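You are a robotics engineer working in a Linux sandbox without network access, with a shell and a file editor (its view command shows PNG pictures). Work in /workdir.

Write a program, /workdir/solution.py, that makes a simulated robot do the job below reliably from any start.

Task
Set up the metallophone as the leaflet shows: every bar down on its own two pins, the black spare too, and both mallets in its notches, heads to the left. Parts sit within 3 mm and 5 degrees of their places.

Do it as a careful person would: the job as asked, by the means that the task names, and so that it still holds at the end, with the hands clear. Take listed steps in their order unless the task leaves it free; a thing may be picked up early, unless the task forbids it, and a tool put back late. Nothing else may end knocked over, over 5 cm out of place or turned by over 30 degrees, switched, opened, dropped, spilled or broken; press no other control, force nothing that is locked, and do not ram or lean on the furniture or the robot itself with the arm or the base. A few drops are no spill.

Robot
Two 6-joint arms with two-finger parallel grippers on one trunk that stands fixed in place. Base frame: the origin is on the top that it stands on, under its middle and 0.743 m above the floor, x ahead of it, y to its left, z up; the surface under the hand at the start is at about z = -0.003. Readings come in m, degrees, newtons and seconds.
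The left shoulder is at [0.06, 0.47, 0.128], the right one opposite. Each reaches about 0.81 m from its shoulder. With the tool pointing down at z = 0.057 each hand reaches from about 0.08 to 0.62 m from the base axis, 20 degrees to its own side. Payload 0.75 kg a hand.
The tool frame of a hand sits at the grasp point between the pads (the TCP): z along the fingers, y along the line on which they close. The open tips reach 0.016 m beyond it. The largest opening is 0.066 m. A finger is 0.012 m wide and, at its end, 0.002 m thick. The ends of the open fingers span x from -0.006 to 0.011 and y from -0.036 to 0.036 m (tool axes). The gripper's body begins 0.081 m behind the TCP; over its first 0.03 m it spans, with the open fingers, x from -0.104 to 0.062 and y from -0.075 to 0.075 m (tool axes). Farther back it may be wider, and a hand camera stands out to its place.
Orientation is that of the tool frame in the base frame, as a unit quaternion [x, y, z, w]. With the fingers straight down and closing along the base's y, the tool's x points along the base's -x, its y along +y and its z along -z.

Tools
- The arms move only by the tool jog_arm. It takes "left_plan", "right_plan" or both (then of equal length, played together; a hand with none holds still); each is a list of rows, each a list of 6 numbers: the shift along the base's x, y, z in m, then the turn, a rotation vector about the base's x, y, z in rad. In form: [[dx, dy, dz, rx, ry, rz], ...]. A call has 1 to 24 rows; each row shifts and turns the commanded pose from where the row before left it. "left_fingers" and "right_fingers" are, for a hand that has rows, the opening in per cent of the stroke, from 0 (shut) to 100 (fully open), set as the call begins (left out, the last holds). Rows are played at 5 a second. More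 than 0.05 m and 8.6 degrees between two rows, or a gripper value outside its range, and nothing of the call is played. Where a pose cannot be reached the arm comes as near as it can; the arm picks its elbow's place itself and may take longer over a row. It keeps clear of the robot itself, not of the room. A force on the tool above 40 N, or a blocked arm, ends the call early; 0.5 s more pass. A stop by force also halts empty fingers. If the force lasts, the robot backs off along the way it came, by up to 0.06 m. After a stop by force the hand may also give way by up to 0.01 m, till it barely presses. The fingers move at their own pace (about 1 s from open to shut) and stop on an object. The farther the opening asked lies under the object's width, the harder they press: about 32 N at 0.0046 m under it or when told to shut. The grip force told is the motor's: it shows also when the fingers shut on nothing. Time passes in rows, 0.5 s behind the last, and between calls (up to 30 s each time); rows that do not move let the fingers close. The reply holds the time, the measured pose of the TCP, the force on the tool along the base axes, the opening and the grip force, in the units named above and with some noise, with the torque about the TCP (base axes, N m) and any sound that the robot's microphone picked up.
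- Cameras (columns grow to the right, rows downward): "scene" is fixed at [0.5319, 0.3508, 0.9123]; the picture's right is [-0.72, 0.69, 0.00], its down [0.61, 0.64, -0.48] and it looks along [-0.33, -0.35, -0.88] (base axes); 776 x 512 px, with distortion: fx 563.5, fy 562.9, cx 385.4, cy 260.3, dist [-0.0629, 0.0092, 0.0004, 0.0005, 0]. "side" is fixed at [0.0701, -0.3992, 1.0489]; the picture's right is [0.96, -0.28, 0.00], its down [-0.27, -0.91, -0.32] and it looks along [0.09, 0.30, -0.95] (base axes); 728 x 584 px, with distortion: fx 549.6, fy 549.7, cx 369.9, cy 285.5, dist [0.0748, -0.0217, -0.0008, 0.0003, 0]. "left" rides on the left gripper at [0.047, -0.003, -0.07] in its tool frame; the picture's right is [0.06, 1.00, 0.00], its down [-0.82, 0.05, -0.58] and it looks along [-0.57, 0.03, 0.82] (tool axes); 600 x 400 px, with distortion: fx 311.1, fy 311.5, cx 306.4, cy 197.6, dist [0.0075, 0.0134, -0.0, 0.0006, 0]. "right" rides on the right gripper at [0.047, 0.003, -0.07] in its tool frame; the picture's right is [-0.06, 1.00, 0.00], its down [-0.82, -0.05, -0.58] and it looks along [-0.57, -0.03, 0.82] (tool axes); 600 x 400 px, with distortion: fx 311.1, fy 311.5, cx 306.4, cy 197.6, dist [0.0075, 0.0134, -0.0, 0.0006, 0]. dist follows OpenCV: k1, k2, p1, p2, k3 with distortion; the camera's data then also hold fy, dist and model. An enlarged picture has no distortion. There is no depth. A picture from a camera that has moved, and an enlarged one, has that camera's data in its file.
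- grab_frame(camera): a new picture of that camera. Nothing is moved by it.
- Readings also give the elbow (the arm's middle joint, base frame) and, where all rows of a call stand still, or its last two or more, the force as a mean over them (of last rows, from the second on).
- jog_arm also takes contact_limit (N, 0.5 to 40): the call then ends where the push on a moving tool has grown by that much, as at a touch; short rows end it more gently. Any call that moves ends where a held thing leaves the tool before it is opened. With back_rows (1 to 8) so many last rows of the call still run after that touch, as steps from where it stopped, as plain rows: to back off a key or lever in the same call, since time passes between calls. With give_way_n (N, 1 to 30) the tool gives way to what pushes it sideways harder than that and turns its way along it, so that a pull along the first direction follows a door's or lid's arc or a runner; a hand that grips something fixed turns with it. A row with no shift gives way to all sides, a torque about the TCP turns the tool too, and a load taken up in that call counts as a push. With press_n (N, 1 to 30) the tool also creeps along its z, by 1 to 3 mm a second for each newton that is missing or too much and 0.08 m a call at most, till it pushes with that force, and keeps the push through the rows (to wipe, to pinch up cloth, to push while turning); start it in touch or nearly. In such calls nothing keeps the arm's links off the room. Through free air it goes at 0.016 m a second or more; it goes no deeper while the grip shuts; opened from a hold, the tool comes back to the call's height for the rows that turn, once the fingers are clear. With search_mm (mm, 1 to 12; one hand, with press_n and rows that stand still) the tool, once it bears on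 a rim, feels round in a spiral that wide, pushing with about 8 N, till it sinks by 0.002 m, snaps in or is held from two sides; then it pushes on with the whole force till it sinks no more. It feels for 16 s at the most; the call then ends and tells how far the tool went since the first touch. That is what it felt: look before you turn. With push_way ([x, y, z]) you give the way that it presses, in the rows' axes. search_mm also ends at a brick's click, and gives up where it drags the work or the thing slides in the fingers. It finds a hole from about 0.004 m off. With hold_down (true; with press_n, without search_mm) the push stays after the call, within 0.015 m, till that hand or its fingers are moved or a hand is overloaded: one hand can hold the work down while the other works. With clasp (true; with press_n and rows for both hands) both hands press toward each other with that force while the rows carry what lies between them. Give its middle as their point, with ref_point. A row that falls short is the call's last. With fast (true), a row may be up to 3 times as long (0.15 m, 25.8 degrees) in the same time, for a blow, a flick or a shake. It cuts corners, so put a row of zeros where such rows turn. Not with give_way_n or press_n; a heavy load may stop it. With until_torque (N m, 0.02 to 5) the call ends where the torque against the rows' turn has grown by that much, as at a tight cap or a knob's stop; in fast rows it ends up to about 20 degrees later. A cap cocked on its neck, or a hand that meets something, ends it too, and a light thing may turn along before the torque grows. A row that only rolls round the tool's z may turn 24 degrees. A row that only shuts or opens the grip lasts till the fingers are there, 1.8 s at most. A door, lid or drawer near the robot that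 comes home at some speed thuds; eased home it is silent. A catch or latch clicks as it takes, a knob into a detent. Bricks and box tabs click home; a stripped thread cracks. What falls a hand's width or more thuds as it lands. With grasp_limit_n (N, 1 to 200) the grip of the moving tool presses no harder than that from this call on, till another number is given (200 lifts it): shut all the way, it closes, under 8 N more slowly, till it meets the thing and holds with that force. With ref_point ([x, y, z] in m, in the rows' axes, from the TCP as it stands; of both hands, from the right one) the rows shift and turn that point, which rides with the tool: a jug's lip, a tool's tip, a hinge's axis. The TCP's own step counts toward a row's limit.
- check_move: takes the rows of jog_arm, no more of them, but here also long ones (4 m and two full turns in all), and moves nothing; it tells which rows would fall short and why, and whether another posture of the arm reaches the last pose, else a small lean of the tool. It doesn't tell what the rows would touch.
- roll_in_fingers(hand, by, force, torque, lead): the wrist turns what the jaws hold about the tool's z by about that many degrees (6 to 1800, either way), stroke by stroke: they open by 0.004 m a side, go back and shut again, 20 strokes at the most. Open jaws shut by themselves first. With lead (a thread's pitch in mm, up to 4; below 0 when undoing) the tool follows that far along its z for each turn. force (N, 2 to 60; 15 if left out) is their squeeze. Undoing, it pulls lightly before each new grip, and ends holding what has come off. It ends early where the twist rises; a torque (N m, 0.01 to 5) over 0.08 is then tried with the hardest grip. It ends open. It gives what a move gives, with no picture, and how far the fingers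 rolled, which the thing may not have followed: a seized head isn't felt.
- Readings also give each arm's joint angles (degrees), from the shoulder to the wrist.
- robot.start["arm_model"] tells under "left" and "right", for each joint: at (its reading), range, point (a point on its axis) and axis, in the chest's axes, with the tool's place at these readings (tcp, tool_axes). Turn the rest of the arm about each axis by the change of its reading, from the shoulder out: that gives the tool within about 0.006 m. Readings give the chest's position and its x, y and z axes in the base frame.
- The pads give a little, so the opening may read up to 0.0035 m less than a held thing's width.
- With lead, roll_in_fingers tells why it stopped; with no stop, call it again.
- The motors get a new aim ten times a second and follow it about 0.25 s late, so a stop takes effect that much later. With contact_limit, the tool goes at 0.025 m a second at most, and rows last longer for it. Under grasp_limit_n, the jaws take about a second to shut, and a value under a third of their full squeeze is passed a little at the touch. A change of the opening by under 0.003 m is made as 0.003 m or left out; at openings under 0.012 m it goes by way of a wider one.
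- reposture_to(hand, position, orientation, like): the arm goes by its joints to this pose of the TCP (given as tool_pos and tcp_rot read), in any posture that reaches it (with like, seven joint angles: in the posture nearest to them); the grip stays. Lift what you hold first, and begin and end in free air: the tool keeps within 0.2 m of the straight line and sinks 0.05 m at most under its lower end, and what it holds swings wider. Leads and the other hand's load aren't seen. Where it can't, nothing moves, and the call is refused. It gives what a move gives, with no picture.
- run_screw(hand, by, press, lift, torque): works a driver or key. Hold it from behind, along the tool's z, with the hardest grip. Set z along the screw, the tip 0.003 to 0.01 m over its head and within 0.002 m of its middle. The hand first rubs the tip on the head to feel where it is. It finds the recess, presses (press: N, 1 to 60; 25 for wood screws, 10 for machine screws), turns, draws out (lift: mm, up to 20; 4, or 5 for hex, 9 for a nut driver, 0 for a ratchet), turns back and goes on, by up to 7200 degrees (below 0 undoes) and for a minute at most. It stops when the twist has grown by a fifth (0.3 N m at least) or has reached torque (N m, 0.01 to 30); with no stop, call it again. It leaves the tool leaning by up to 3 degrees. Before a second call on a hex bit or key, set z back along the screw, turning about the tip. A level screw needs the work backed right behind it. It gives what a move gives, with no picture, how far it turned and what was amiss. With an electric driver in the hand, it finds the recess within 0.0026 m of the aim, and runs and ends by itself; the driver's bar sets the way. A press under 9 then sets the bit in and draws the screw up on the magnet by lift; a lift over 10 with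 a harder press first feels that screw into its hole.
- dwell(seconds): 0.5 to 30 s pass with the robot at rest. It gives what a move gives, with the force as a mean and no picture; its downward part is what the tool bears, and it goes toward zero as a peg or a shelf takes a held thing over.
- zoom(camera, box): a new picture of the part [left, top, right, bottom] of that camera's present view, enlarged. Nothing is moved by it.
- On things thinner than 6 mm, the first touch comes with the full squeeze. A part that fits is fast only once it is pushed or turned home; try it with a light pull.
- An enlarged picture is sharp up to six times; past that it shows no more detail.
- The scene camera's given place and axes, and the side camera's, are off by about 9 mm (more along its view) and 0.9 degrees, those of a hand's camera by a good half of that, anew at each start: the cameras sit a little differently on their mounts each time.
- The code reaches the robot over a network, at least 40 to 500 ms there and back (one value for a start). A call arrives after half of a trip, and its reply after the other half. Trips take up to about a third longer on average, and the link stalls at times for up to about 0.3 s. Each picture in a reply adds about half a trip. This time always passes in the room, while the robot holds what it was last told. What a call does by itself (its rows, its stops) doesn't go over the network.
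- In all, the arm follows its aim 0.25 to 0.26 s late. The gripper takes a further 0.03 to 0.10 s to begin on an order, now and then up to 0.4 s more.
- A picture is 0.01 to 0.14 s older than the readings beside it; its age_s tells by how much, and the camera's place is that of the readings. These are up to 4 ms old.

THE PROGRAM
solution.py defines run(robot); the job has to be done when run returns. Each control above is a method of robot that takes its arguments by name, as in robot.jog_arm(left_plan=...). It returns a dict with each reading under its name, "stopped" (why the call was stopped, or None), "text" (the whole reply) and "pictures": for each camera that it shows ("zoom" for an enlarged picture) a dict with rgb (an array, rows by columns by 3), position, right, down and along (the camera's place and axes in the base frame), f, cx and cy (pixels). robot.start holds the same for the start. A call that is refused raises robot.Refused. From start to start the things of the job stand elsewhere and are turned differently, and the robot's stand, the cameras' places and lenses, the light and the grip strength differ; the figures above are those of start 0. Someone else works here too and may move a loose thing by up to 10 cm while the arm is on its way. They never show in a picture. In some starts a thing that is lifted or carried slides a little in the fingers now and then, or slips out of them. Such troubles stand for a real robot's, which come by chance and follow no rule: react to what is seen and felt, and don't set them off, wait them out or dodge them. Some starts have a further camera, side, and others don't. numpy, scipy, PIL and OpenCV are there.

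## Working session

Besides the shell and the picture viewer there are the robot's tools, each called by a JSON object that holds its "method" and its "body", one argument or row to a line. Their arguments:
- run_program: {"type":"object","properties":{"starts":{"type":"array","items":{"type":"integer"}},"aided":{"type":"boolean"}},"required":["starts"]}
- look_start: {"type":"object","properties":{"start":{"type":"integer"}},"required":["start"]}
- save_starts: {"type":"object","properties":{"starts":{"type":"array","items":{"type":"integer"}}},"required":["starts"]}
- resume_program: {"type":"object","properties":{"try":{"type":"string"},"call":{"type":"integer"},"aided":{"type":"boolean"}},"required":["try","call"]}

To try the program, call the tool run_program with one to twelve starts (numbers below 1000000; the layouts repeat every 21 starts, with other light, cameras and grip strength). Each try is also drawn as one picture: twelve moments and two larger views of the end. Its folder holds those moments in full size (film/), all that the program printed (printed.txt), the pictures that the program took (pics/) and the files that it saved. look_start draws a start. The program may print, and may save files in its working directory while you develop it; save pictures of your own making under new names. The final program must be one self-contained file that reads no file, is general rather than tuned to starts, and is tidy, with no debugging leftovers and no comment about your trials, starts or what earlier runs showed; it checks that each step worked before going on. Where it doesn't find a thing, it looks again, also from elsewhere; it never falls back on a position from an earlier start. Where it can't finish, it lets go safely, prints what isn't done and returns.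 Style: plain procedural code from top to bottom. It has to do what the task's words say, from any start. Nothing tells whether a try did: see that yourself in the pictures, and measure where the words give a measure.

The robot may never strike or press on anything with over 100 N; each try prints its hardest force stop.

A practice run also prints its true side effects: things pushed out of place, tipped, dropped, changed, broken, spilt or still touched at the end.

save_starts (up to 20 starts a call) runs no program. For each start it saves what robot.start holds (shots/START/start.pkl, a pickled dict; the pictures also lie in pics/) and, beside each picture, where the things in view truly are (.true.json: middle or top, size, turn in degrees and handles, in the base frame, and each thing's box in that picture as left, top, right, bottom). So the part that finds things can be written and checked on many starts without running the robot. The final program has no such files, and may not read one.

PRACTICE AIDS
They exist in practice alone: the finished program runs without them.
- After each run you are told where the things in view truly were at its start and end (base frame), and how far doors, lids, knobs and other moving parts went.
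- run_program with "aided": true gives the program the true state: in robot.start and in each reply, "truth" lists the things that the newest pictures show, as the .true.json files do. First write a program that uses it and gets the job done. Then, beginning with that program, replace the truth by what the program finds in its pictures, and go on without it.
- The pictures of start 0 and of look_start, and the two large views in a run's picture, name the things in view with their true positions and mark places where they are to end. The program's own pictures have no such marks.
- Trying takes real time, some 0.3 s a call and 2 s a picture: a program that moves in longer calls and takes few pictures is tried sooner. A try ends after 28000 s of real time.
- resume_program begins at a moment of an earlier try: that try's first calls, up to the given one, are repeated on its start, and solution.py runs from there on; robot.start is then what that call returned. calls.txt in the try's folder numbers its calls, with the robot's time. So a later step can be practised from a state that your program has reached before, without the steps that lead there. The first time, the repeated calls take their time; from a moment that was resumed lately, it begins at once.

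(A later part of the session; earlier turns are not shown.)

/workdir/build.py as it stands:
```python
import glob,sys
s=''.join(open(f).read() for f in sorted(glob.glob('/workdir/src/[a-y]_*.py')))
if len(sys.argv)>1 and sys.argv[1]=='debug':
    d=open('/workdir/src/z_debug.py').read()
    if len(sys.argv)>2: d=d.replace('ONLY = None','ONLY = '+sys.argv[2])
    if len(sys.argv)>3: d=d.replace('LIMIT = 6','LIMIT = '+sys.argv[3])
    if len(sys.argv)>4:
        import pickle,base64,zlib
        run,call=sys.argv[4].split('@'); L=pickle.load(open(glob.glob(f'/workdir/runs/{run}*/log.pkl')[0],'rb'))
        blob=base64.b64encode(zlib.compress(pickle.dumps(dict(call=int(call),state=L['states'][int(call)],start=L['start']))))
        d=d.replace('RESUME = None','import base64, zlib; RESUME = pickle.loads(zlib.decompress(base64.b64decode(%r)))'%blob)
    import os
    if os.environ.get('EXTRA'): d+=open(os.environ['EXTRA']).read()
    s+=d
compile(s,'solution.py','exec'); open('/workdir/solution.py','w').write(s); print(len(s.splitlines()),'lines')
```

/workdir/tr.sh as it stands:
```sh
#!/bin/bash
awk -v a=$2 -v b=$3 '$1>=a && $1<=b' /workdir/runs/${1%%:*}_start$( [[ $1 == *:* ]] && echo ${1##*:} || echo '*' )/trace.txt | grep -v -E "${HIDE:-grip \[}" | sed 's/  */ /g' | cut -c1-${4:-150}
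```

View /workdir/runs/040_start47/film.png

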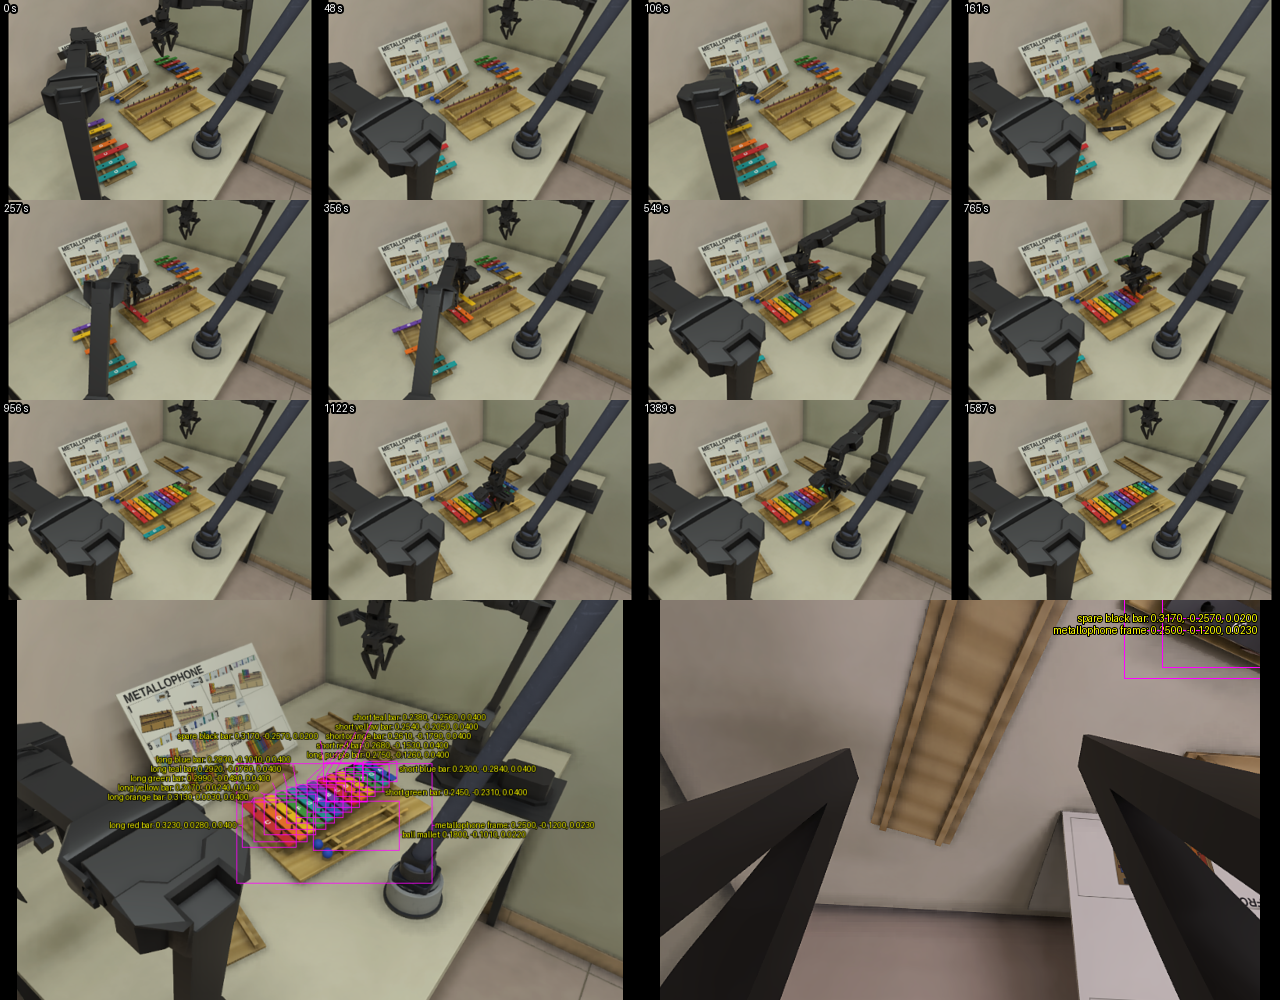

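```bash
cd /workdir && HIDE="spot|worth|seat\?|frame sup| (red|orange|yellow|green|teal|blue|purple|black) sup" ./tr.sh 040:47 495 585 120 | grep -E "plan|ball|grip|SETB|misfit|slip" | head -70; python3 vw.py 040:47 3 0.9 $(grep -E "^ *(511|560|581) .*ball sup" runs/040_start47/trace.txt | awk '!s[$1]++' | sed 's/.*fit#\([0-9]*\).*/\1/')
```

```text
 495 1176.9 fit#437 ball sup 0.88 n 58 off 0.9 [ 0.9 -0.1 -1.1] [ 0.7 -0. 0.4] 1.0 0.7
 495 1176.9 grip [ -0.3 122.5 -11.3] w 5.4
 495 1176.9 misfit 1.75 [ 9.5 11.8]
 497 1181.5 fit#439 ball sup 0.88 n 58 off 0.5 [-0.5 -0.1 -0.1] [ 0. -0. -0.2] 1.0 0.7
 497 1181.5 grip [ -0.3 122.7 -11.3] w 5.4
 497 1181.5 misfit 1.42 [10.9 11.9]
 499 1186.1 fit#441 ball sup 0.89 n 58 off 0.3 [-0.2 -0.1 -0.1] [ 0. -0. -0.1] 1.0 0.7
 499 1186.1 grip [ -0.3 122.8 -11.3] w 5.4
 499 1186.1 misfit 0.60 [12.2 12. ]
 501 1189.6 fit#443 ball sup 0.85 n 55 off 2.1 [-0. -0.1 -4.7] [ 3.5 0. -0.1] 1.0 0.6
 501 1189.6 fit#444 ball sup 0.89 n 60 off 1.2 [-0. -1.9 -5.3] [0.9 0. 0.1] 1.0 0.7
 501 1189.6 grip [ -0.6 122.3 -14. ] w 5.4
 501 1189.6 misfit 0.72 [ 0.8 10.6]
 503 1193.7 fit#447 ball sup 0.89 n 62 off 0.2 [-0. -0.2 -0.5] [ 0.3 0. -0. ] 1.0 0.7
 503 1193.7 grip [ -0.6 122.4 -14. ] w 5.4
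 503 1193.7 slip_in False
 505 1199.0 fit#451 ball sup 0.88 n 61 off 0.1 [-0.1 0. 0. ] [-0. -0. -0.] 1.0 0.7
 505 1199.0 grip [ -0.6 122.4 -14. ] w 5.4
 505 1199.0 misfit 1.72 [13.9 14.5]
 507 1203.7 fit#453 ball sup 0.86 n 58 off 5.0 [-0.2 0.5 -7.5] [ 5.6 0. -0.3] 1.0 0.6
 507 1203.7 fit#454 ball sup 0.85 n 58 off 1.0 [-0.2 -1.2 -8.1] [4.8 0. 0.1] 1.0 0.6
 507 1203.7 fit#455 ball sup 0.85 n 58 off 0.6 [-0.2 -1.7 -8.3] [ 5.5 0. -0.2] 1.0 0.6
 507 1203.7 grip [ -0.9 120.7 -18.4] w 5.4
 507 1203.7 misfit 1.74 [ 7.8 23.8]
 509 1208.7 fit#457 ball sup 0.25 n 16 off 1.3 [ 0.4 0.2 -1.5] [ 1.1 -0. 0.3] 0.2 0.4
 509 1208.7 fit#458 ball sup 0.76 n 33 off 2.3 [ 1.4 -0.9 -16.2] [9.9 0. 0.3] 1.0 0.6
 509 1208.7 fit#459 ball sup 0.85 n 33 off 2.3 [ 1.4 -1.2 -16.3] [13.6 -0. -0.1] 1.0 0.7
 509 1208.7 grip [ -2.6 118. -30.7] w 5.4
 509 1208.7 misfit 8.37 [ 5.7 45.2]
 511 1213.7 fit#461 ball sup 0.29 n 12 off 0.9 [ 0.6 -0.1 1. ] [-0.7 -0. 0.2] 0.4 0.2
 511 1213.7 fit#462 ball sup 0.00 n 0 off 0.0 [0. 0. 0.] [-0. -0. 0.] 
 511 1213.7 fit#463 ball sup 0.39 n 10 off 0.9 [ 0.1 0.6 -25.9] [20.8 -0. -0.1] 0.8 0.2
 511 1213.7 SETBACK the second mallet is not seen in the fingers
 514 1219.7 fit#464 ball sup 0.00 n 0 off 0.8 [ 0. -1.9 -0.2] [ 0. 0. -0.] 
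 514 1219.7 fit#465 ball sup 0.35 n 13 off 3.0 [ 2.1 -4.5 -25.7] [19.4 0. 1.1] 0.8 0.0
 514 1219.7 fit#466 ball sup 0.26 n 10 off 2.0 [ 1.3 -20.8 -29.7] [22.3 0. 0.5] 0.7 0.0
 514 1219.7 SETBACK the second mallet is not seen in the fingers
 522 1243.0 plan right cost 2.1 way 1 place 104 open 12 lean 0 seat
 524 1249.5 misfit 358.62 [-9.4 -9.4]
 524 1249.5 fit#468 ball sup 0.85 n 42 off 0.6 [-0.7 2. -2.4] [ 2.1 -0. -0.2] 0.8 0.9
 524 1249.5 fit#469 ball sup 0.96 n 49 off 0.7 [-0.5 -1. -4.3] [ 1.4 0. -0.2] 1.0 0.9
 524 1249.5 plan right cost 1.8 way 1 place 104 open 12 lean 0 seat
 528 1258.0 fit#470 ball sup 0.93 n 67 off 1.7 [-0.3 4.5 2.3] [0. 0. 0.1] 1.0 0.8
 530 1261.5 fit#471 ball sup 0.92 n 62 off 0.7 [0.1 1.7 1.3] [-0.6 0. -0. ] 1.0 0.8
 535 1272.3 fit#472 ball sup 0.89 n 55 off 6.3 [ -0.1 2.4 -22.8] [16.8 0. -0.7] 1.0 0.7
 535 1272.3 fit#473 ball sup 0.89 n 55 off 2.4 [ -0.1 2.4 -22.9] [15.2 -0. -0.6] 1.0 0.7
 535 1272.3 grip [ -0.8 101.2 -14.8] w 5.4
 537 1277.9 fit#477 ball sup 0.87 n 50 off 2.9 [ 0.2 -0.2 -7.6] [ 5.7 0. -0.1] 1.0 0.6
 537 1277.9 grip [ -1.1 100.1 -17.2] w 5.4
 537 1277.9 misfit 1.74 [ 9.9 25.1]
 539 1282.5 fit#479 ball sup 0.91 n 42 off 7.3 [ 0.1 0.4 -11.1] [ 8.3 -0. -0.2] 1.0 0.8
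 539 1282.5 fit#480 ball sup 0.88 n 42 off 1.2 [ -0.1 -2.3 -12. ] [ 8.2 -0. -0.3] 0.9 0.8
 539 1282.5 grip [ -1.5 100.6 -19.7] w 5.4
 539 1282.5 misfit 4.53 [ 4.9 29.9]
 541 1287.2 fit#482 ball sup 0.36 n 18 off 0.9 [ 0.9 -0. 0.7] [-0.5 -0. 0.4] 0.3 0.4
 541 1287.2 fit#483 ball sup 0.92 n 29 off 1.5 [ -0.3 -0.2 -13.7] [ 8.7 0. -0.4] 1.0 0.8
 541 1287.2 grip [ -1.9 98.8 -21.2] w 5.4
 541 1287.2 SETBACK the frame is not where it was
 560 1332.6 fit#509 ball sup 0.00 n 0 off 0.0 [0. 0. 0.] [-0. -0. 0.] 
 560 1332.6 fit#510 ball sup 0.00 n 0 off 0.0 [0. 0. 0.] [-0. -0. 0.] 
 560 1332.6 fit#511 ball sup 0.91 n 16 off 0.5 [ 0.5 -3. -5.1] [ 4.4 -0. 0.3] 1.0 0.1
 560 1332.6 SETBACK the second mallet is not seen in the fingers
 568 1356.3 plan right cost 1.7 way 1 place 82 open 27 lean 0 seat
 570 1363.0 misfit 358.42 [-9.4 -9.4]
 570 1363.0 fit#513 ball sup 0.83 n 42 off 0.6 [ 0.4 1.8 -2.2] [ 1.7 -0. 0.2] 0.8 0.9
 570 1363.0 fit#514 ball sup 0.88 n 46 off 0.7 [-1.3 -0.1 -4. ] [ 2.4 -0. -0.7] 1.0 0.7
 570 1363.0 plan right cost 1.3 way 1 place 148 open 27 lean 0 seat
 574 1370.9 fit#515 ball sup 0.89 n 51 off 1.0 [0.3 2. 3.4] [-1.5 -0. 0.2] 1.0 0.8
 576 1374.7 fit#516 ball sup 0.73 n 27 off 0.4 [-0.2 -0.2 0.1] [-0.6 -0. -0.1] 0.5 0.8
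 581 1386.2 fit#517 ball sup 0.27 n 7 off 0.5 [-0.4 0.1 -0.8] [ 0.6 -0. -0.3] 1.0 0.2
(210, 210)
```

View /workdir/m0.png

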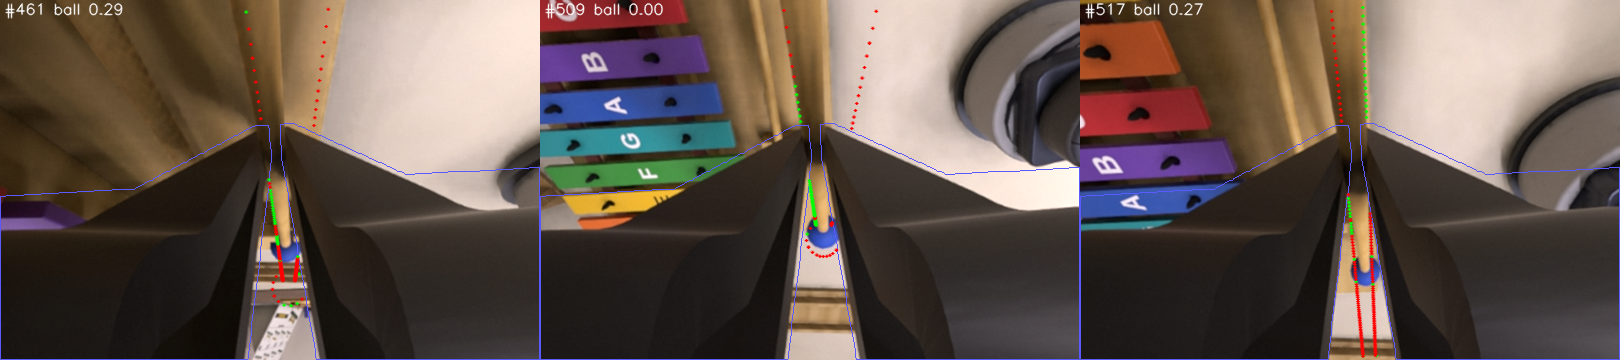

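```bash
cd /workdir && cp -r src old/src_v12 && python3 build.py && wc -l solution.py && cp solution.py old/solution_v12_final.py && wc -l src/*.py && cat src/h_job.py
```

```text
2078 lines
2078 solution.py
   101 src/a_head.py
   131 src/b_model.py
   267 src/c_track.py
   283 src/d_arm.py
   229 src/e_find.py
   382 src/f_sight.py
   216 src/g_plan.py
   469 src/h_job.py
   104 src/z_debug.py
  2182 total


# ---------------------------------------------------------------- taking and setting down

def look_from(job, arm, T, part):
    """Takes a picture of a part from a tool pose, and places it by the frame if that is there."""
    take_turn(job, arm)
    travel(arm, T)
    view = look(arm)
    if over_frame(job, part.T, 0):
        need_frame(job, arm, view, 1)
    return view


def lookout(move, T, ahead):
    """The pose of the hand above its grip on a part at T, as far ahead toward its camera as the arm allows."""
    for share in (1, 0.5, 0):
        there = above(move.arm, T @ pose((0, share * ahead * move.way, 0)) @ move.grip)
        if joints_for(move.arm, there) is not None:
            break
    return there


def hover_pose(part, move):
    """The pose of the open hand over a part from which its camera sees that well."""
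    return lookout(move, level(part.T), 0.012 if part.is_bar else 0.08 + move.way * (0.092 - move.place))


def hover_over(job, part, move):
    return look_from(job, move.arm, hover_pose(part, move), part)


def gauge_slope(job, mallet, move):
    """Looks at a mallet from two sides, since its height and slope hardly show in one picture."""
    arm, T, sights = move.arm, mallet.T, []
    for roll in (-20, 20, 0):
        side = lifted(arm, rolled(T, roll) @ inv(T) @ hover_pose(mallet, move))
        if joints_for(arm, side, 9 * DEG) is not None and room_for_hand(job, side[None])[0] > 0.02:
            view = look_from(job, arm, side, mallet)
            found = spot(job, view, around(T, 0.25), mallet, T[2, 3])
            sights += [(view.T[:3, 3], seen) for thing, seen, score in found if thing is mallet and score > 0.5]
        if len(sights) == 2:
            fit = fit_part(job, view, mallet, crossing(sights), (1, 2, 2), (1, 1, 0.5), 3)
            mallet.T = level(fit.T) if fit.found else T
            return


def note_seat(job, part, T):
    """Counts a part as seated if this pose has it down in its seat, and tells whether it does."""
    miss = moved(inv(job.frame @ part.seat) @ T, part.keys) - part.keys
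    seated = norm(miss[:, :2] / part.play).max() < 1 and np.abs(miss[:, 2]).max() < 3.5 * MM
    if seated:
        rest = inv(job.frame) @ T
        part.rest = flat(*rest[:2, 3], part.seat[2, 3], yaw_of(rest))
    return seated


def sight_seated(job, view, part):
    """Tells whether a seated part still shows in its seat, and notes how it lies within its play there."""
    fit = fit_part(job, view, part, job.frame @ part.rest, (1, 1 if part.is_bar else 2.5, 0.2), (0.2, 0.2, 0.8))
    return fit.found and note_seat(job, part, fit.T)


def inspect(job, part, move):
    """Looks at a part from above and brings what is known of it up to date."""
    view = hover_over(job, part, move)
    if not sight_part(job, view, part):
        part.ruled_out.append(part.T[:2, 3])
        part.score, part.strayed_from = 0.0, part.T if part.strayed_from is None else part.strayed_from
        raise Setback('the %s is not where it was seen' % part.name)
    if part.is_bar:
        read_letter(view, part)
    if not to_be_turned(part):
        note_seat(job, part, part.T)
    for other in job.parts:
        if other is not part and other.rest is not None and gap_between(job.frame @ other.rest, part, part.T) < 0.06:
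            sight_seated(job, view, other)


def holds(arm, part):
    return part.width - part.sinks < arm.width < part.width + 0.5 * MM


def line_up(job, part, move):
    """Brings the open fingers right over a part, look by look; tells whether they got there."""
    arm, poised = move.arm, shifted(move.grip, UP * (part.thick + DEPTH + 0.012))
    start = above(arm, part.T @ move.grip)
    if norm(step_between(tool_pose(arm), start) * [1, 1, 0, 0.1, 0.1, 0.1]) > 0.035:
        travel(arm, start, 0)
    jog(arm, np.zeros((1, 6)), move.opening)
    for attempt in range(7):
        come_down(arm, part.T @ poised)
        if (tool_pose(arm) - part.T @ poised)[2, 3] > 9 * MM or not sight_again(job, arm, part):
            return False
        miss = twist_of(inv(part.T @ poised) @ tool_pose(arm))
        if abs(miss[1]) < (move.opening - part.width) * (0.3 + 0.03 * attempt) and norm(miss[:3]) < 9 * MM:
            return True
    return False


def reach_for(job, part, move, deeper):
    """Lowers the lined-up fingers on both sides of a part; tells whether they got there."""
    arm, held_back, leeway = move.arm, 0.0, MM if deeper < 0 else 2.5 * MM + deeper / 2
    move.grip = shifted(move.grip, -UP * deeper)
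    for attempt in range(3):
        go(arm, part.T @ move.grip, 0.005, settle=3)
        held_back += (tool_pose(arm) - part.T @ move.grip)[2, 3]
        sight_again(job, arm, part)
        too_high = (tool_pose(arm) - part.T @ move.grip)[2, 3] / leeway
        if -1 < too_high < 0.8 + 0.4 * attempt or (held_back > 5.5 * MM and too_high > -2):
            break
    return too_high < 2


def shut_on(part, move):
    """Shuts the fingers on a part, which they turn square to themselves."""
    arm = move.arm
    jog(arm, np.zeros((3, 6)), 0.0)
    if not holds(arm, part):
        jog(arm, np.zeros((2, 6)), max(move.opening, arm.width + SLIM))
        raise Setback('the fingers did not get hold of the %s' % part.name)
    grip = inv(tool_pose(arm)) @ part.T
    along = unit(grip[:3, 1] * [1, 0, 1])
    across = np.array([0, np.sign(grip[1, 0]), 0]) if part.is_bar else unit(grip[:3, 0] - along * (along @ grip[:3, 0]))
    middle = moved(grip, (0, move.place, 0)) * [1, 0, 1] - along * move.place
    arm.held, arm.grip = part, pose(middle, np.array([across, along, np.cross(across, along)]).T)
    arm.move, move.source = move, arm.joints


def grasp(job, part, move):
    job.touched, deeper = True, extra_depth(job, part, move)
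    part.missed.append(move.place)
    if not (line_up(job, part, move) and reach_for(job, part, move, deeper)):
        raise Setback('the fingers did not get down beside the %s' % part.name)
    shut_on(part, move)
    part.missed.pop()


def draw_up(arm):
    go(arm, shifted(tool_pose(arm), UP * 0.021), 0.005, settle=0)
    rise(arm)


def watch(job, arm, scale):
    """Where the held part is, seen together with the frame."""
    if not holds(arm, arm.held):
        raise Setback('the %s has left the fingers' % arm.held.name)
    view = look(arm)
    sight_load(job, arm, view, scale)
    need_frame(job, arm, view, scale)
    return tool_pose(arm) @ arm.grip


def let_go(arm, opening):
    part, arm.held = arm.held, None
    part.T = level(tool_pose(arm) @ arm.grip)
    arm.move.grip = inv(part.T) @ tool_pose(arm)
    jog(arm, np.zeros((3, 6)), opening)
    draw_up(arm)


def slip_in(job, arm, goal):
    """Lowers the held part from right above its seat; tells whether the seat has taken it, and lifts it off if not.

    A round stick that is well past the corner of its notch drops in by itself.
    """
    part = arm.held
    for _ in range(2):
        go(arm, shifted(goal, UP * (part.entry - 7 * MM)) @ inv(arm.grip), 0.003)
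        aside, heights = misfit(part, watch(job, arm, 0.6), goal)
        if aside < 2.5 * MM and heights.max() < part.entry - 3.5 * MM:
            go(arm, shifted(tool_pose(arm), -UP * (heights.mean() + 0.5 * MM)), 0.003, settle=2)
            return True
        if not part.is_bar and aside < 3.5 * MM and heights.min() < 2.5 * MM and heights.max() < 5.7 * MM:
            return True
        if aside > 2 * MM or (not part.is_bar and np.ptp(heights) > 4.5 * MM):
            break
    go(arm, shifted(tool_pose(arm), UP * (part.entry + 8 * MM - heights.min())), 0.005)
    watch(job, arm, 1)
    return False


def seat_load(job, arm, seat):
    """Steers the held part till its keys are right above their seats, and sets it down; a new try swings it a little."""
    part, goal, swings = arm.held, seat, cycle((0.35, -0.35, 0, 0.7, -0.7))
    for attempt in range(12):
        come_down(arm, shifted(goal, UP * (part.entry + 4.5 * MM)) @ inv(arm.grip), 0.85 if attempt else 1.0)
        aside, heights = misfit(part, watch(job, arm, 0.4 if attempt else 0.7), goal)
        lined_up = aside < (1.3 + 0.06 * attempt) * MM and np.ptp(heights) < (3 if part.is_bar else 6) * MM
        if lined_up and heights.mean() < part.entry + 0.009:
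            if slip_in(job, arm, goal):
                return let_go(arm, part.width + SLIM)
            goal = seat @ flat(0, 0, 0, next(swings) * DEG)
    job.frame_in_doubt = True
    raise Setback('the %s does not go into its seat' % part.name)


def lay_down(job, arm, T):
    """Lowers the hand over a place on the frame's board till it or its load touches, and lets go."""
    go(arm, shifted(T, UP * (BOARD * MM + 0.03 - lowest_point(arm, T))), settle=3)
    watch(job, arm, 0.7)
    held_back, gap = 0.0, 1.0
    while gap > 1.5 * MM and held_back < 7 * MM:
        go(arm, shifted(T, UP * (BOARD * MM - lowest_point(arm, T))), 0.004, settle=3)
        gap = lowest_point(arm, tool_pose(arm)) - BOARD * MM
        held_back += gap
    let_go(arm, arm.held.width + 0.012)


def take_over(job, bar, move):
    """Steers the open fingers to a bar that the other hand holds up, look by look, and shuts them."""
    arm, gaps = move.arm, [0.05, 0.02, 0.0]
    for attempt in range(9):
        miss = sight_offered(job, arm, bar, attempt == 0) @ move.grip @ pose(-UP * gaps[0])
        miss = twist_of(inv(miss) @ tool_pose(arm))
        if norm(miss / [0.007, 0.003, 0.002, 0.07, 0.07, 0.07]) < (2.5 if gaps[0] else 1):
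            gaps.pop(0)
        if not gaps:
            return shut_on(bar, move)
        go(arm, bar.T @ move.grip @ pose(-UP * gaps[0]), 0.006)
    raise Setback('the %s hand does not get to the %s' % (arm.name, bar.name))


def turn_over(job, giver):
    """Passes a bar that was taken face down to the other hand, which then holds it face up; returns that arm."""
    bar, taker = giver.held, next(arm for arm in job.arms if arm is not giver)
    bar.turnings += 1
    meeting, move = plan_hand_over(job, giver, taker)
    take_turn(job, giver)
    rise(giver, 0.15)
    travel(giver, meeting @ OVER @ inv(giver.grip))
    bar.T = tool_pose(giver) @ giver.grip @ OVER
    travel(taker, bar.T @ move.grip @ pose((0.02, 0, -0.08)))
    take_over(job, bar, move)
    giver.held, bar.face_down, move.source = None, False, joints_for(taker, job.frame @ move.goal @ move.grip)
    jog(giver, np.zeros((3, 6)), 0.05)
    go(giver, tool_pose(giver) @ pose(-UP * 0.05), settle=0)
    return taker


def put_back(job, arm):
    """Returns the held part to where it was taken from."""
    take_turn(job, arm)
    arm.held.missed.append(arm.move.place)
    arm.held.score = 0.0
    travel(arm, above(arm, tool_at(arm, arm.move.source + arm.offset)[0]))
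    T = tool_at(arm, arm.move.source + arm.offset)[0]
    come_down(arm, shifted(T, UP * 0.012))
    go(arm, T, 0.004)
    let_go(arm, arm.move.opening)


def give_up_load(job):
    """Lowers a hand that still holds a part where it is, step by step till something touches, and lets go."""
    for arm in job.arms:
        while arm.held is not None:
            before = tool_pose(arm)
            go(arm, shifted(before, -UP * 6 * MM), 0.004, settle=3)
            if (before - tool_pose(arm))[2, 3] < 2 * MM or lowest_point(arm, tool_pose(arm)) < 2 * MM:
                let_go(arm, arm.held.width + SLIM)


def note_losses(job):
    """A part that has left the fingers is first looked for under the hand."""
    for arm in job.arms:
        if arm.held is not None and arm.width < max(arm.held.width - 5.2 * MM, 1.5 * MM):
            T = tool_pose(arm) @ arm.grip
            arm.held.T = flat(*T[:2, 3], 0.03 if over_frame(job, T, 0) else 0.012, yaw_of(T))
            arm.held.ruled_out, arm.held.strayed_from, arm.held = [], arm.held.T, None


# ---------------------------------------------------------------- the job

def lay_flat(job, bar):
    """Takes a bar that stands on edge by its faces, and leans it over on the frame's board so that it comes to lie on one."""
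    quarter = 90 * np.sign(bar.T[2, 0])
    upright = SimpleNamespace(**{**vars(bar), 'T': rolled(bar.T, quarter), 'width': bar.thick, 'belly': bar.width / 2,
                                 'shape': placed(bar.shape[:1], rolled(pose(), -quarter))})
    bar.score, lean = 0.0, quarter * (-0.42 if bar.face_down else 0.42)
    goals = [rolled(shifted(place, UP * (upright.belly - bar.belly)), lean) for place in lay_bys(job, bar)]
    move = goals and best_move(job, upright, upright.T, goals, np.zeros(len(goals)), bar.grips[-1] * lean >= 0)
    if not move:
        raise Setback('the %s stands on edge out of reach' % bar.name)
    hover_over(job, upright, move)
    grasp(job, upright, move)
    draw_up(move.arm)
    deliver(job, move.arm)
    bar.T, bar.score = shifted(upright.T, UP * (bar.belly - upright.belly)), SURE


def coax_free(job, bar, move):
    """Draws a bar that lies tight against something toward the bare table, with the shut fingers on its top."""
    arm = move.arm
    bar.missed.append(move.place)
    way = bar.T[:3, 0] * bare_side(look(arm), bar)
    if line_up(job, bar, move):
        jog(arm, np.zeros((3, 6)), 0.0)
        go(arm, bar.T @ shifted(move.grip, UP * (bar.thick + DEPTH - 3 * MM)), 0.004)
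        go(arm, shifted(tool_pose(arm), way * 0.018), 0.003)


def choose_upper(job, mallet):
    """The two mallets are alike, so of two that lie together the upper one goes first."""
    for other in loose_parts(job, mallet):
        mine, its = (moved(part.T, part.ends.mean(0)) for part in (mallet, other))
        if not other.is_bar and norm((its - mine)[:2]) < 0.022 and its[2] > mine[2]:
            mallet.T, other.T = other.T, mallet.T


def fetch(job, part):
    """Finds a part, looks at it closely and takes it, unless it sits in its seat or has to be freed or laid flat first."""
    if part.score < SURE:
        search(job, part)
    move = plan_move(job, part)
    for _ in range(4):
        arm, expected = move.arm, part.T
        inspect(job, part, move)
        surprise = norm((part.T - expected)[:2, 3])
        if part.rest is not None:
            return
        if on_edge(part.T) and on_edge(expected) and surprise < 0.015:
            return lay_flat(job, part)
        if not part.is_bar:
            choose_upper(job, part)
            if troubled(part) and over_frame(job, part.T, 0):
                gauge_slope(job, part, move)
        move = plan_move(job, part)
        if move.arm is arm and surprise < 0.05 and not on_edge(part.T):
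            if hemmed_in(job, part):
                coax_free(job, part, move)
            else:
                grasp(job, part, move)
            return draw_up(arm)


def gripped_at_notch(arm):
    """Whether the hand holds a mallet just where that has to lie in a notch."""
    return not arm.held.is_bar and np.abs(arm.held.keys[:, 1] - moved(inv(arm.grip), TIP)[1]).min() < 0.012


def deliver(job, arm):
    """Takes the held part to its seat or to a place on the way."""
    part, move = arm.held, arm.move
    goal = job.frame @ move.goal
    take_turn(job, arm)
    travel(arm, lookout(move, goal, 0.016 * part.is_bar))
    watch(job, arm, 1)
    if move.seating and gripped_at_notch(arm):
        move.tries = 2
        raise Setback('the fingers are in the way of a notch')
    if move.seating:
        seat_load(job, arm, goal)
        inspect(job, part, move)
    else:
        lay_down(job, arm, goal @ move.grip)


def get_ready(job, part):
    """Frees the hands of other parts and of a grip that has failed twice, and settles where the frame and the arms are."""
    for arm in job.arms:
        if arm.held is not None and (arm.held is not part or arm.move.tries >= 2):
            put_back(job, arm)
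    if job.frame_in_doubt:
        locate_frame(job)
    for arm in job.arms:
        if arm.adrift:
            calibrate(job, arm)


def advance(job, part):
    """One go at a part, from whatever state the last one has left."""
    get_ready(job, part)
    if all(arm.held is None for arm in job.arms):
        fetch(job, part)
    for arm in job.arms:
        if arm.held is part:
            arm.move.tries += 1
            return deliver(job, turn_over(job, arm) if to_be_turned(part) else arm)


def attempt(job, step, *details):
    """Runs a step and tells whether it went through."""
    try:
        step(job, *details)
        return True
    except (Setback, job.robot.Refused) as trouble:
        print('Setback:', trouble)
        note_losses(job)
        return False


def set_up(job, part):
    for _ in range(9):
        if part.rest is None and part.goes < 20:
            part.goes += 1
            attempt(job, advance, part)


def centre(job, part):
    """Draws a mallet that lies in its notches along them to its place."""
    get_ready(job, part)
    along, shift, part.T = job.frame[:3, 0], (part.seat - part.rest)[0, 3], job.frame @ part.rest
    move = best_move(job, part, part.T, [part.T])
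    if move is None:
        raise Setback('the %s is out of reach' % part.name)
    arm, part.rest = move.arm, None
    hover_over(job, part, move)
    grasp(job, part, move)
    goal = shifted(tool_pose(arm), shift * along + 1.5 * MM * UP)
    for _ in range(5):
        go(arm, goal, 0.002)
        if abs((goal - tool_pose(arm))[:3, 3] @ along) < 0.6 * MM:
            break
    let_go(arm, part.width + SLIM)
    inspect(job, part, move)


def off_centre(part, limit):
    return not part.is_bar and part.rest is not None and abs((part.seat - part.rest)[0, 3]) > limit


def review(job):
    """Looks over the whole instrument; a part that doesn't show in its seat is to be looked at closely again."""
    locate_frame(job)
    doubted = [part for part in job.parts if part.rest is not None]
    for camera in job.cameras:
        wide = view_of(job.robot.start['pictures'][camera])
        corners = project(wide, moved(inv(wide.T) @ job.frame, list(product((-0.22, 0.22), (-0.15, 0.15), (0, 0.06)))))
        box = np.clip([corners.min(0), corners.max(0)], 0, wide.size - 1).astype(int).ravel().tolist()
        view = aligned(job, view_of(job.robot.zoom(camera=camera, box=box)['pictures']['zoom']))
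        doubted = [part for part in doubted if not sight_seated(job, view, part)]
        if not doubted:
            break
    for part in doubted:
        part.T, part.rest = job.frame @ part.rest, None


def stand_clear(job):
    for arm in job.arms:
        if arm.held is not None:
            put_back(job, arm)
    for arm in job.arms:
        park(arm)


def run(robot):
    cameras = [camera for camera in ('side', 'scene') if camera in robot.start['pictures']]
    job = SimpleNamespace(robot=robot, arms=[make_arm(robot, 'left'), make_arm(robot, 'right')], cameras=cameras,
                          parts=leaflet_steps(), frame=None, frame_shape=frame_shape(), frame_in_doubt=True, touched=False)
    for part in job.parts:
        part.grips = grips_for(part)
    for camera in cameras:
        note_places(job, view_of(robot.start['pictures'][camera]), job.parts[0])
    for part in job.parts:
        set_up(job, part)
    for _ in range(5):
        attempt(job, stand_clear)
        job.touched = not attempt(job, review)
        for part in job.parts:
            set_up(job, part)
            if off_centre(part, 1.6 * MM):
                attempt(job, centre, part)
                set_up(job, part)
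        if not job.touched:
            break
    if not any(attempt(job, stand_clear) for _ in range(3)):
        attempt(job, give_up_load)
    missing = [part.name for part in job.parts if part.rest is None or part.face_down or off_centre(part, 3 * MM)]
    print('Not done: ' + ', '.join(missing) if missing else 'The metallophone is set up.')
```

```bash
cd /workdir && cat src/g_plan.py
```

```text
# ---------------------------------------------------------------- choosing the arm, the grip and the way

DEPTH, SLIM = 2 * MM, 5 * MM
OVER = np.diag([-1.0, 1.0, -1.0, 1.0])


def grips_for(part):
    """Tool poses in a part's axes, with the way that the camera faces along it and where along it the tips are."""
    places, rolls = np.arange(60, 171, 22) * MM, (0, -12, 12, -24, 24)
    if part.is_bar:
        places, rolls = np.r_[-66:-18:12, -18:18:6, 18:67:12] * MM, (0, -7, 7, -14, 14)
        places = places[np.abs(places) < part.length / 2 - 6 * MM]
    grips = []
    for way, pitch, roll in product((1, -1), (0, -10, 10, -20, 20, -30, 30), rolls):
        R = turn((0, roll * DEG, 0)) @ turn((pitch * DEG, 0, 0)) @ turn(UP * -way * np.pi / 2) @ DOWN
        deep = part.thick / 2 + DEPTH + part.is_bar * part.width / 2 * np.sin(abs(roll) * DEG)
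        grips += [(pose((0, place, 0), R) @ pose(UP * deep - TIP), way, place, roll) for place in places]
    return [np.array(column) for column in zip(*grips)]


def riding(tools, points):
    """Where points of the hand are at each of many tool poses."""
    return points @ tools[:, :3, :3].transpose(0, 2, 1) + tools[:, None, :3, 3]


def room_for_fingers(tools, opening, width, shape):
    """For each tool pose, how near the fingers come to a shape as they go down and shut."""
    inside = list(product((-5, 5), np.linspace(width / 2, opening / 2, 3) / MM, (0, -7, -14)))
    outside = [(x * (5 + 0.27 * up) - 0.1 * up, opening / 2 / MM + 1.7 + 0.37 * up, -up) for x in (-1, 0, 1)
               for up in (0, 7, 15, 25, 40)]
    points = np.array([(x, side * y, z) for x, y, z in inside + outside for side in (-1, 1)]) * MM + TIP
    points = riding(tools, points)
    middle = points.reshape(-1, 3).mean(0)
    near = [s for s in shape if distance_to([s], middle) < norm(points - middle).max() + 0.01]
    return distance_to(near, points).min(1)


def room_for_hand(job, tools):
    """For each tool pose, how near the gripper's body comes to the frame, the racks and the robot's own post."""
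    bulk = placed([block(0, 20, 185, 95, 0, FELT + PIN_HEIGHT, 'wood', 0)], job.frame)
    bulk += [block(0, 0, 900, 900, 0, 28, 'wood', 0)]
    bulk += [block(0, 0, 45, 45, 0, 100, 'black', 0), block(-20, 0, 35, 20, 0, 400, 'black', 0)]
    body = np.array(list(product((-104, -50, 0, 62), (-75, 0, 75), (-81,)))) * MM
    return distance_to(bulk, riding(tools, body)).min(1)


def loose_parts(job, but):
    return [part for part in job.parts if part is not but and part.rest is None and part.score >= 0.5]


def obstacles(job, part):
    """The solids that the fingers have to keep clear of, but for the flat tops that parts lie on."""
    loose = [s for other in loose_parts(job, part) for s in placed(other.shape, other.T)]
    return placed(scenery(job, part)[1:], job.frame) + loose


def room_at_shoulders(job, tools, opening):
    """For each tool pose, how far the fingers are from the zones around the arms' feet that they may not enter."""
    corners = np.array(list(product((-0.007, 0.007), (-opening / 2 - 0.008, opening / 2 + 0.008), (-0.025,))))
    return np.min([norm((riding(tools, corners) - arm.points[1])[..., :2]) for arm in job.arms], (0, 2)) - 0.131


def lack(room, wanted, scale):
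    return ((wanted * MM - room).clip(0) / (scale * MM)) ** 2


def stance_costs(job, part, T, grips, openings, use):
    """For a part at T: what each grip costs with each arm (inf if that can't do it), and the best opening for it."""
    tools = T @ grips
    high = tools + pose(UP * max(TRAVEL - T[2, 3], 0.04)) - np.eye(4)
    low = np.array([stretch(arm, tools) for arm in job.arms])
    reach = np.maximum(low, [stretch(arm, high) - 6 * MM for arm in job.arms])
    lean = np.arccos(np.clip(-tools[:, 2, 2], -1, 1))
    costs = lack(REACH - reach, 37, 35) + lack(low, 195, 10) + (lean / (22 * DEG)) ** 2
    costs += [lack(ELBOW_ROOM - elbow_out(arm, high), 0, 12) for arm in job.arms]
    costs[(reach > REACH - 3 * MM) | (low < FOLDED) | ~use] = np.inf
    open_to, live = np.full(len(grips), openings[0]), np.isfinite(costs).any(0)
    if live.any():
        shape, tools, cramp = obstacles(job, part), tools[live], []
        for opening in openings:
            room = np.minimum(room_for_fingers(tools, opening, part.width, shape), (opening - part.width) / 2)
            cramp.append(lack(room, 5, 3) + lack(room, 8, 30) + lack(room_at_shoulders(job, tools, opening), 20, 10))
        open_to[live] = np.array(openings)[np.argmin(cramp, 0)]
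        costs[:, live] += np.min(cramp, 0) + lack(room_for_hand(job, tools), 15, 7)
    return costs, open_to


def posture_cost(job, arm, T, opening):
    """What a tool pose costs as the robot itself reckons it, by its readings; inf if the joints can't take it."""
    joints = joints_for(arm, T, 9 * DEG)
    return np.inf if joints is None else lack(room_at_shoulders(job, tool_at(arm, joints)[0][None], opening), 13, 3.5)[0]


def best_move(job, part, start, goals, onward=None, allowed=True):
    """The cheapest way to carry a part with one grip to one of its seats, or of other goals with their onward costs."""
    (grips, ways, places, rolls), seating = part.grips, onward is None
    if part.is_bar:
        hole = part.keys[1, 1] - ways * places + TIP[0]
        liking = np.minimum(((hole - 0.02) / 0.016) ** 2, 9 if seating else 2) + (np.abs(places) - 0.018).clip(0) / 0.008
        liking += places.clip(-0.018, 0.018) * start[2, 1] / (1.5 * MM) + (rolls / 7) ** 2
    else:
        liking = ((places - 0.11) / 0.05) ** 2 + 4 * (ways < 0)
    liking = liking + sum(2 * (np.abs(places - place) < 7 * MM) for place in part.missed)
    use = (rolls == 0) | (not (seating and part.is_bar))
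    slack = np.array([5] if len(part.missed) % 2 else [20, 13, 8, 5]) * MM
    taking, openings = stance_costs(job, part, start, grips, part.width + slack, use)
    taking = np.where(allowed, taking, np.inf)
    use = np.isfinite(taking).any(0)
    if not seating:
        use &= (taking + liking).min(0) < (taking + liking).min() + 8
    costs = np.array([taking + liking + stance_costs(job, part, goal, grips, [part.width + SLIM], use)[0] for goal in goals])
    costs += 0 if seating else np.reshape(onward, (-1, 1, 1))
    for k, arm in enumerate(job.arms):
        facing = (start @ grips)[:, :3, 0] @ tool_pose(arm)[:3, 0]
        costs[:, k] += 0.6 if arm.parked else 0.25 * (1 - facing)
    best, least = None, np.inf
    for g, a, k in zip(*np.unravel_index(np.argsort(costs, None)[:300], costs.shape)):
        if costs[g, a, k] >= least:
            break
        cost = costs[g, a, k] + sum(posture_cost(job, job.arms[a], T @ grips[k], openings[k]) for T in (start, goals[g]))
        if cost < least:
            best, least = SimpleNamespace(cost=cost, arm=job.arms[a], grip=grips[k], way=ways[k], place=places[k], tries=0,
                                          opening=openings[k], goal=inv(job.frame) @ goals[g], seating=seating), cost
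    return best


def seats_of(job, part):
    rolls = (0,) if part.is_bar else (0, -12, 12, -24, 24, -36, 36)
    return [rolled(job.frame @ part.seat, roll) for roll in rolls]


def lay_bys(job, part):
    """Free places on the frame's board where a part can be laid down, the roomiest first."""
    x, y, yaw = (v.ravel() for v in np.meshgrid(np.arange(-150, 151, 10) * MM, np.arange(-100, -39, 6) * MM,
                                                np.arange(0, 180, 10) * DEG))
    half = norm(part.ends[1] - part.ends[0]) / 2
    local = [(a, b) for a in (-0.01, 0.01) for b in np.linspace(-half, half, 15)]
    across, along = np.array(local + [(a, b) for a in (-0.024, 0.024) for b in (-0.02, 0, 0.02)]).T
    cos, sin = np.cos(yaw)[:, None], np.sin(yaw)[:, None]
    points = np.stack(np.broadcast_arrays(x[:, None] + cos * across - sin * along, y[:, None] + sin * across + cos * along,
                                          np.reshape([0.025, 0.045], (2, 1, 1))), -1)
    low = [s for s in placed(obstacles(job, part), inv(job.frame)) if s.colour != 'pin']
    room = np.minimum(distance_to(low, points).min((0, 2)), (y + 0.118 - 0.02 * np.abs(np.cos(yaw))) / 2).clip(None, 0.02)
    best = [k for k in apart(np.c_[x, y, 0.06 * yaw], room - 0.02 * np.abs(x), 0.035, 9) if room[k] > 5 * MM]
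    height = BOARD * MM + part.belly
    return [job.frame @ flat(x[k], y[k], height, yaw[k] + flip) @ pose(-part.ends.mean(0)) for k in best for flip in (0, np.pi)]


def relays_for(job, part):
    """The free places from which a part can be seated, each with what that costs."""
    relays = [(place, best_move(job, part, place, seats_of(job, part))) for place in lay_bys(job, part)]
    return [(place, move.cost + 3) for place, move in relays if move]


def on_edge(T):
    return abs(T[2, 0]) > 0.64


def extra_depth(job, part, move):
    """How much deeper than usual to grip: less on a bar that may lie on another, more on a mallet of doubtful height."""
    if part.is_bar:
        there = part.T @ pose((0, move.place, 0))
        piled = any(other.is_bar and gap_between(there, other, other.T) < 0.022 for other in loose_parts(job, part))
        return -(DEPTH + MM) * piled
    tip = moved(part.T @ move.grip, TIP)
    room = min(tip[2], distance_to(placed(scenery(job, part), job.frame), tip))
    return np.clip(room - MM, 0, 5 * MM) * troubled(part)


def hemmed_in(job, part):
    """Whether a bar lies on the table and has just been missed twice."""
    return part.is_bar and len(part.missed) % 3 == 2 and part.T[2, 3] < 0.01 and not over_frame(job, part.T, 0)


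def to_be_turned(part):
    return part.face_down and part.turnings < 5


def plan_move(job, part):
    """Straight to the seat if one grip does that well, else by way of a place where it can be taken anew."""
    if to_be_turned(part) or on_edge(part.T):
        T = level(part.T) if on_edge(part.T) else part.T
        options = [best_move(job, part, T, [T], [0])]
    else:
        options = [best_move(job, part, part.T, seats_of(job, part))]
        if options[0] is None or options[0].cost > 9:
            relays = relays_for(job, part)
            options.append(relays and best_move(job, part, part.T, *zip(*relays)))
    options = [move for move in options if move]
    if not options:
        part.score = 0.0
        raise Setback('the %s is out of reach' % part.name)
    return min(options, key=lambda move: move.cost)


def wrist_strain(arm, T):
    """How far a tool pose twists the wrist, or straightens it so that it can't be steered."""
    joints = joints_for(arm, T, 15 * DEG)
    return np.inf if joints is None else norm(joints[[3, 5]]) + 6 * max(40 * DEG - joints[4], 0)


def plan_hand_over(job, giver, taker):
    """The pose in the air at which the taker gets a bar by its other face, and its move from there to the board."""
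    bar, (_, ways, places, rolls) = giver.held, giver.held.grips
    beside = (ways * (places - giver.move.place) > 0.035) & (rolls == 0)
    allowed = np.array([beside & (arm is taker) for arm in job.arms])
    moves = [best_move(job, bar, place, [place], [onward], allowed) for place, onward in relays_for(job, bar)]
    facing = turn((-np.sign(taker.points[1, 1]) * np.pi / 2, 0, 0))
    meetings = [pose((MIDDLE, 0, 0.22), facing @ turn(UP * spin * DEG)) for spin in range(0, 360, 30)]
    for move in sorted(filter(None, moves), key=lambda move: move.cost):
        strains = [max(wrist_strain(taker, T @ move.grip), wrist_strain(giver, T @ OVER @ inv(giver.grip))) for T in meetings]
        if min(strains) < np.inf:
            return meetings[np.argmin(strains)], move
    raise Setback('the hands cannot pass the %s' % bar.name)
```

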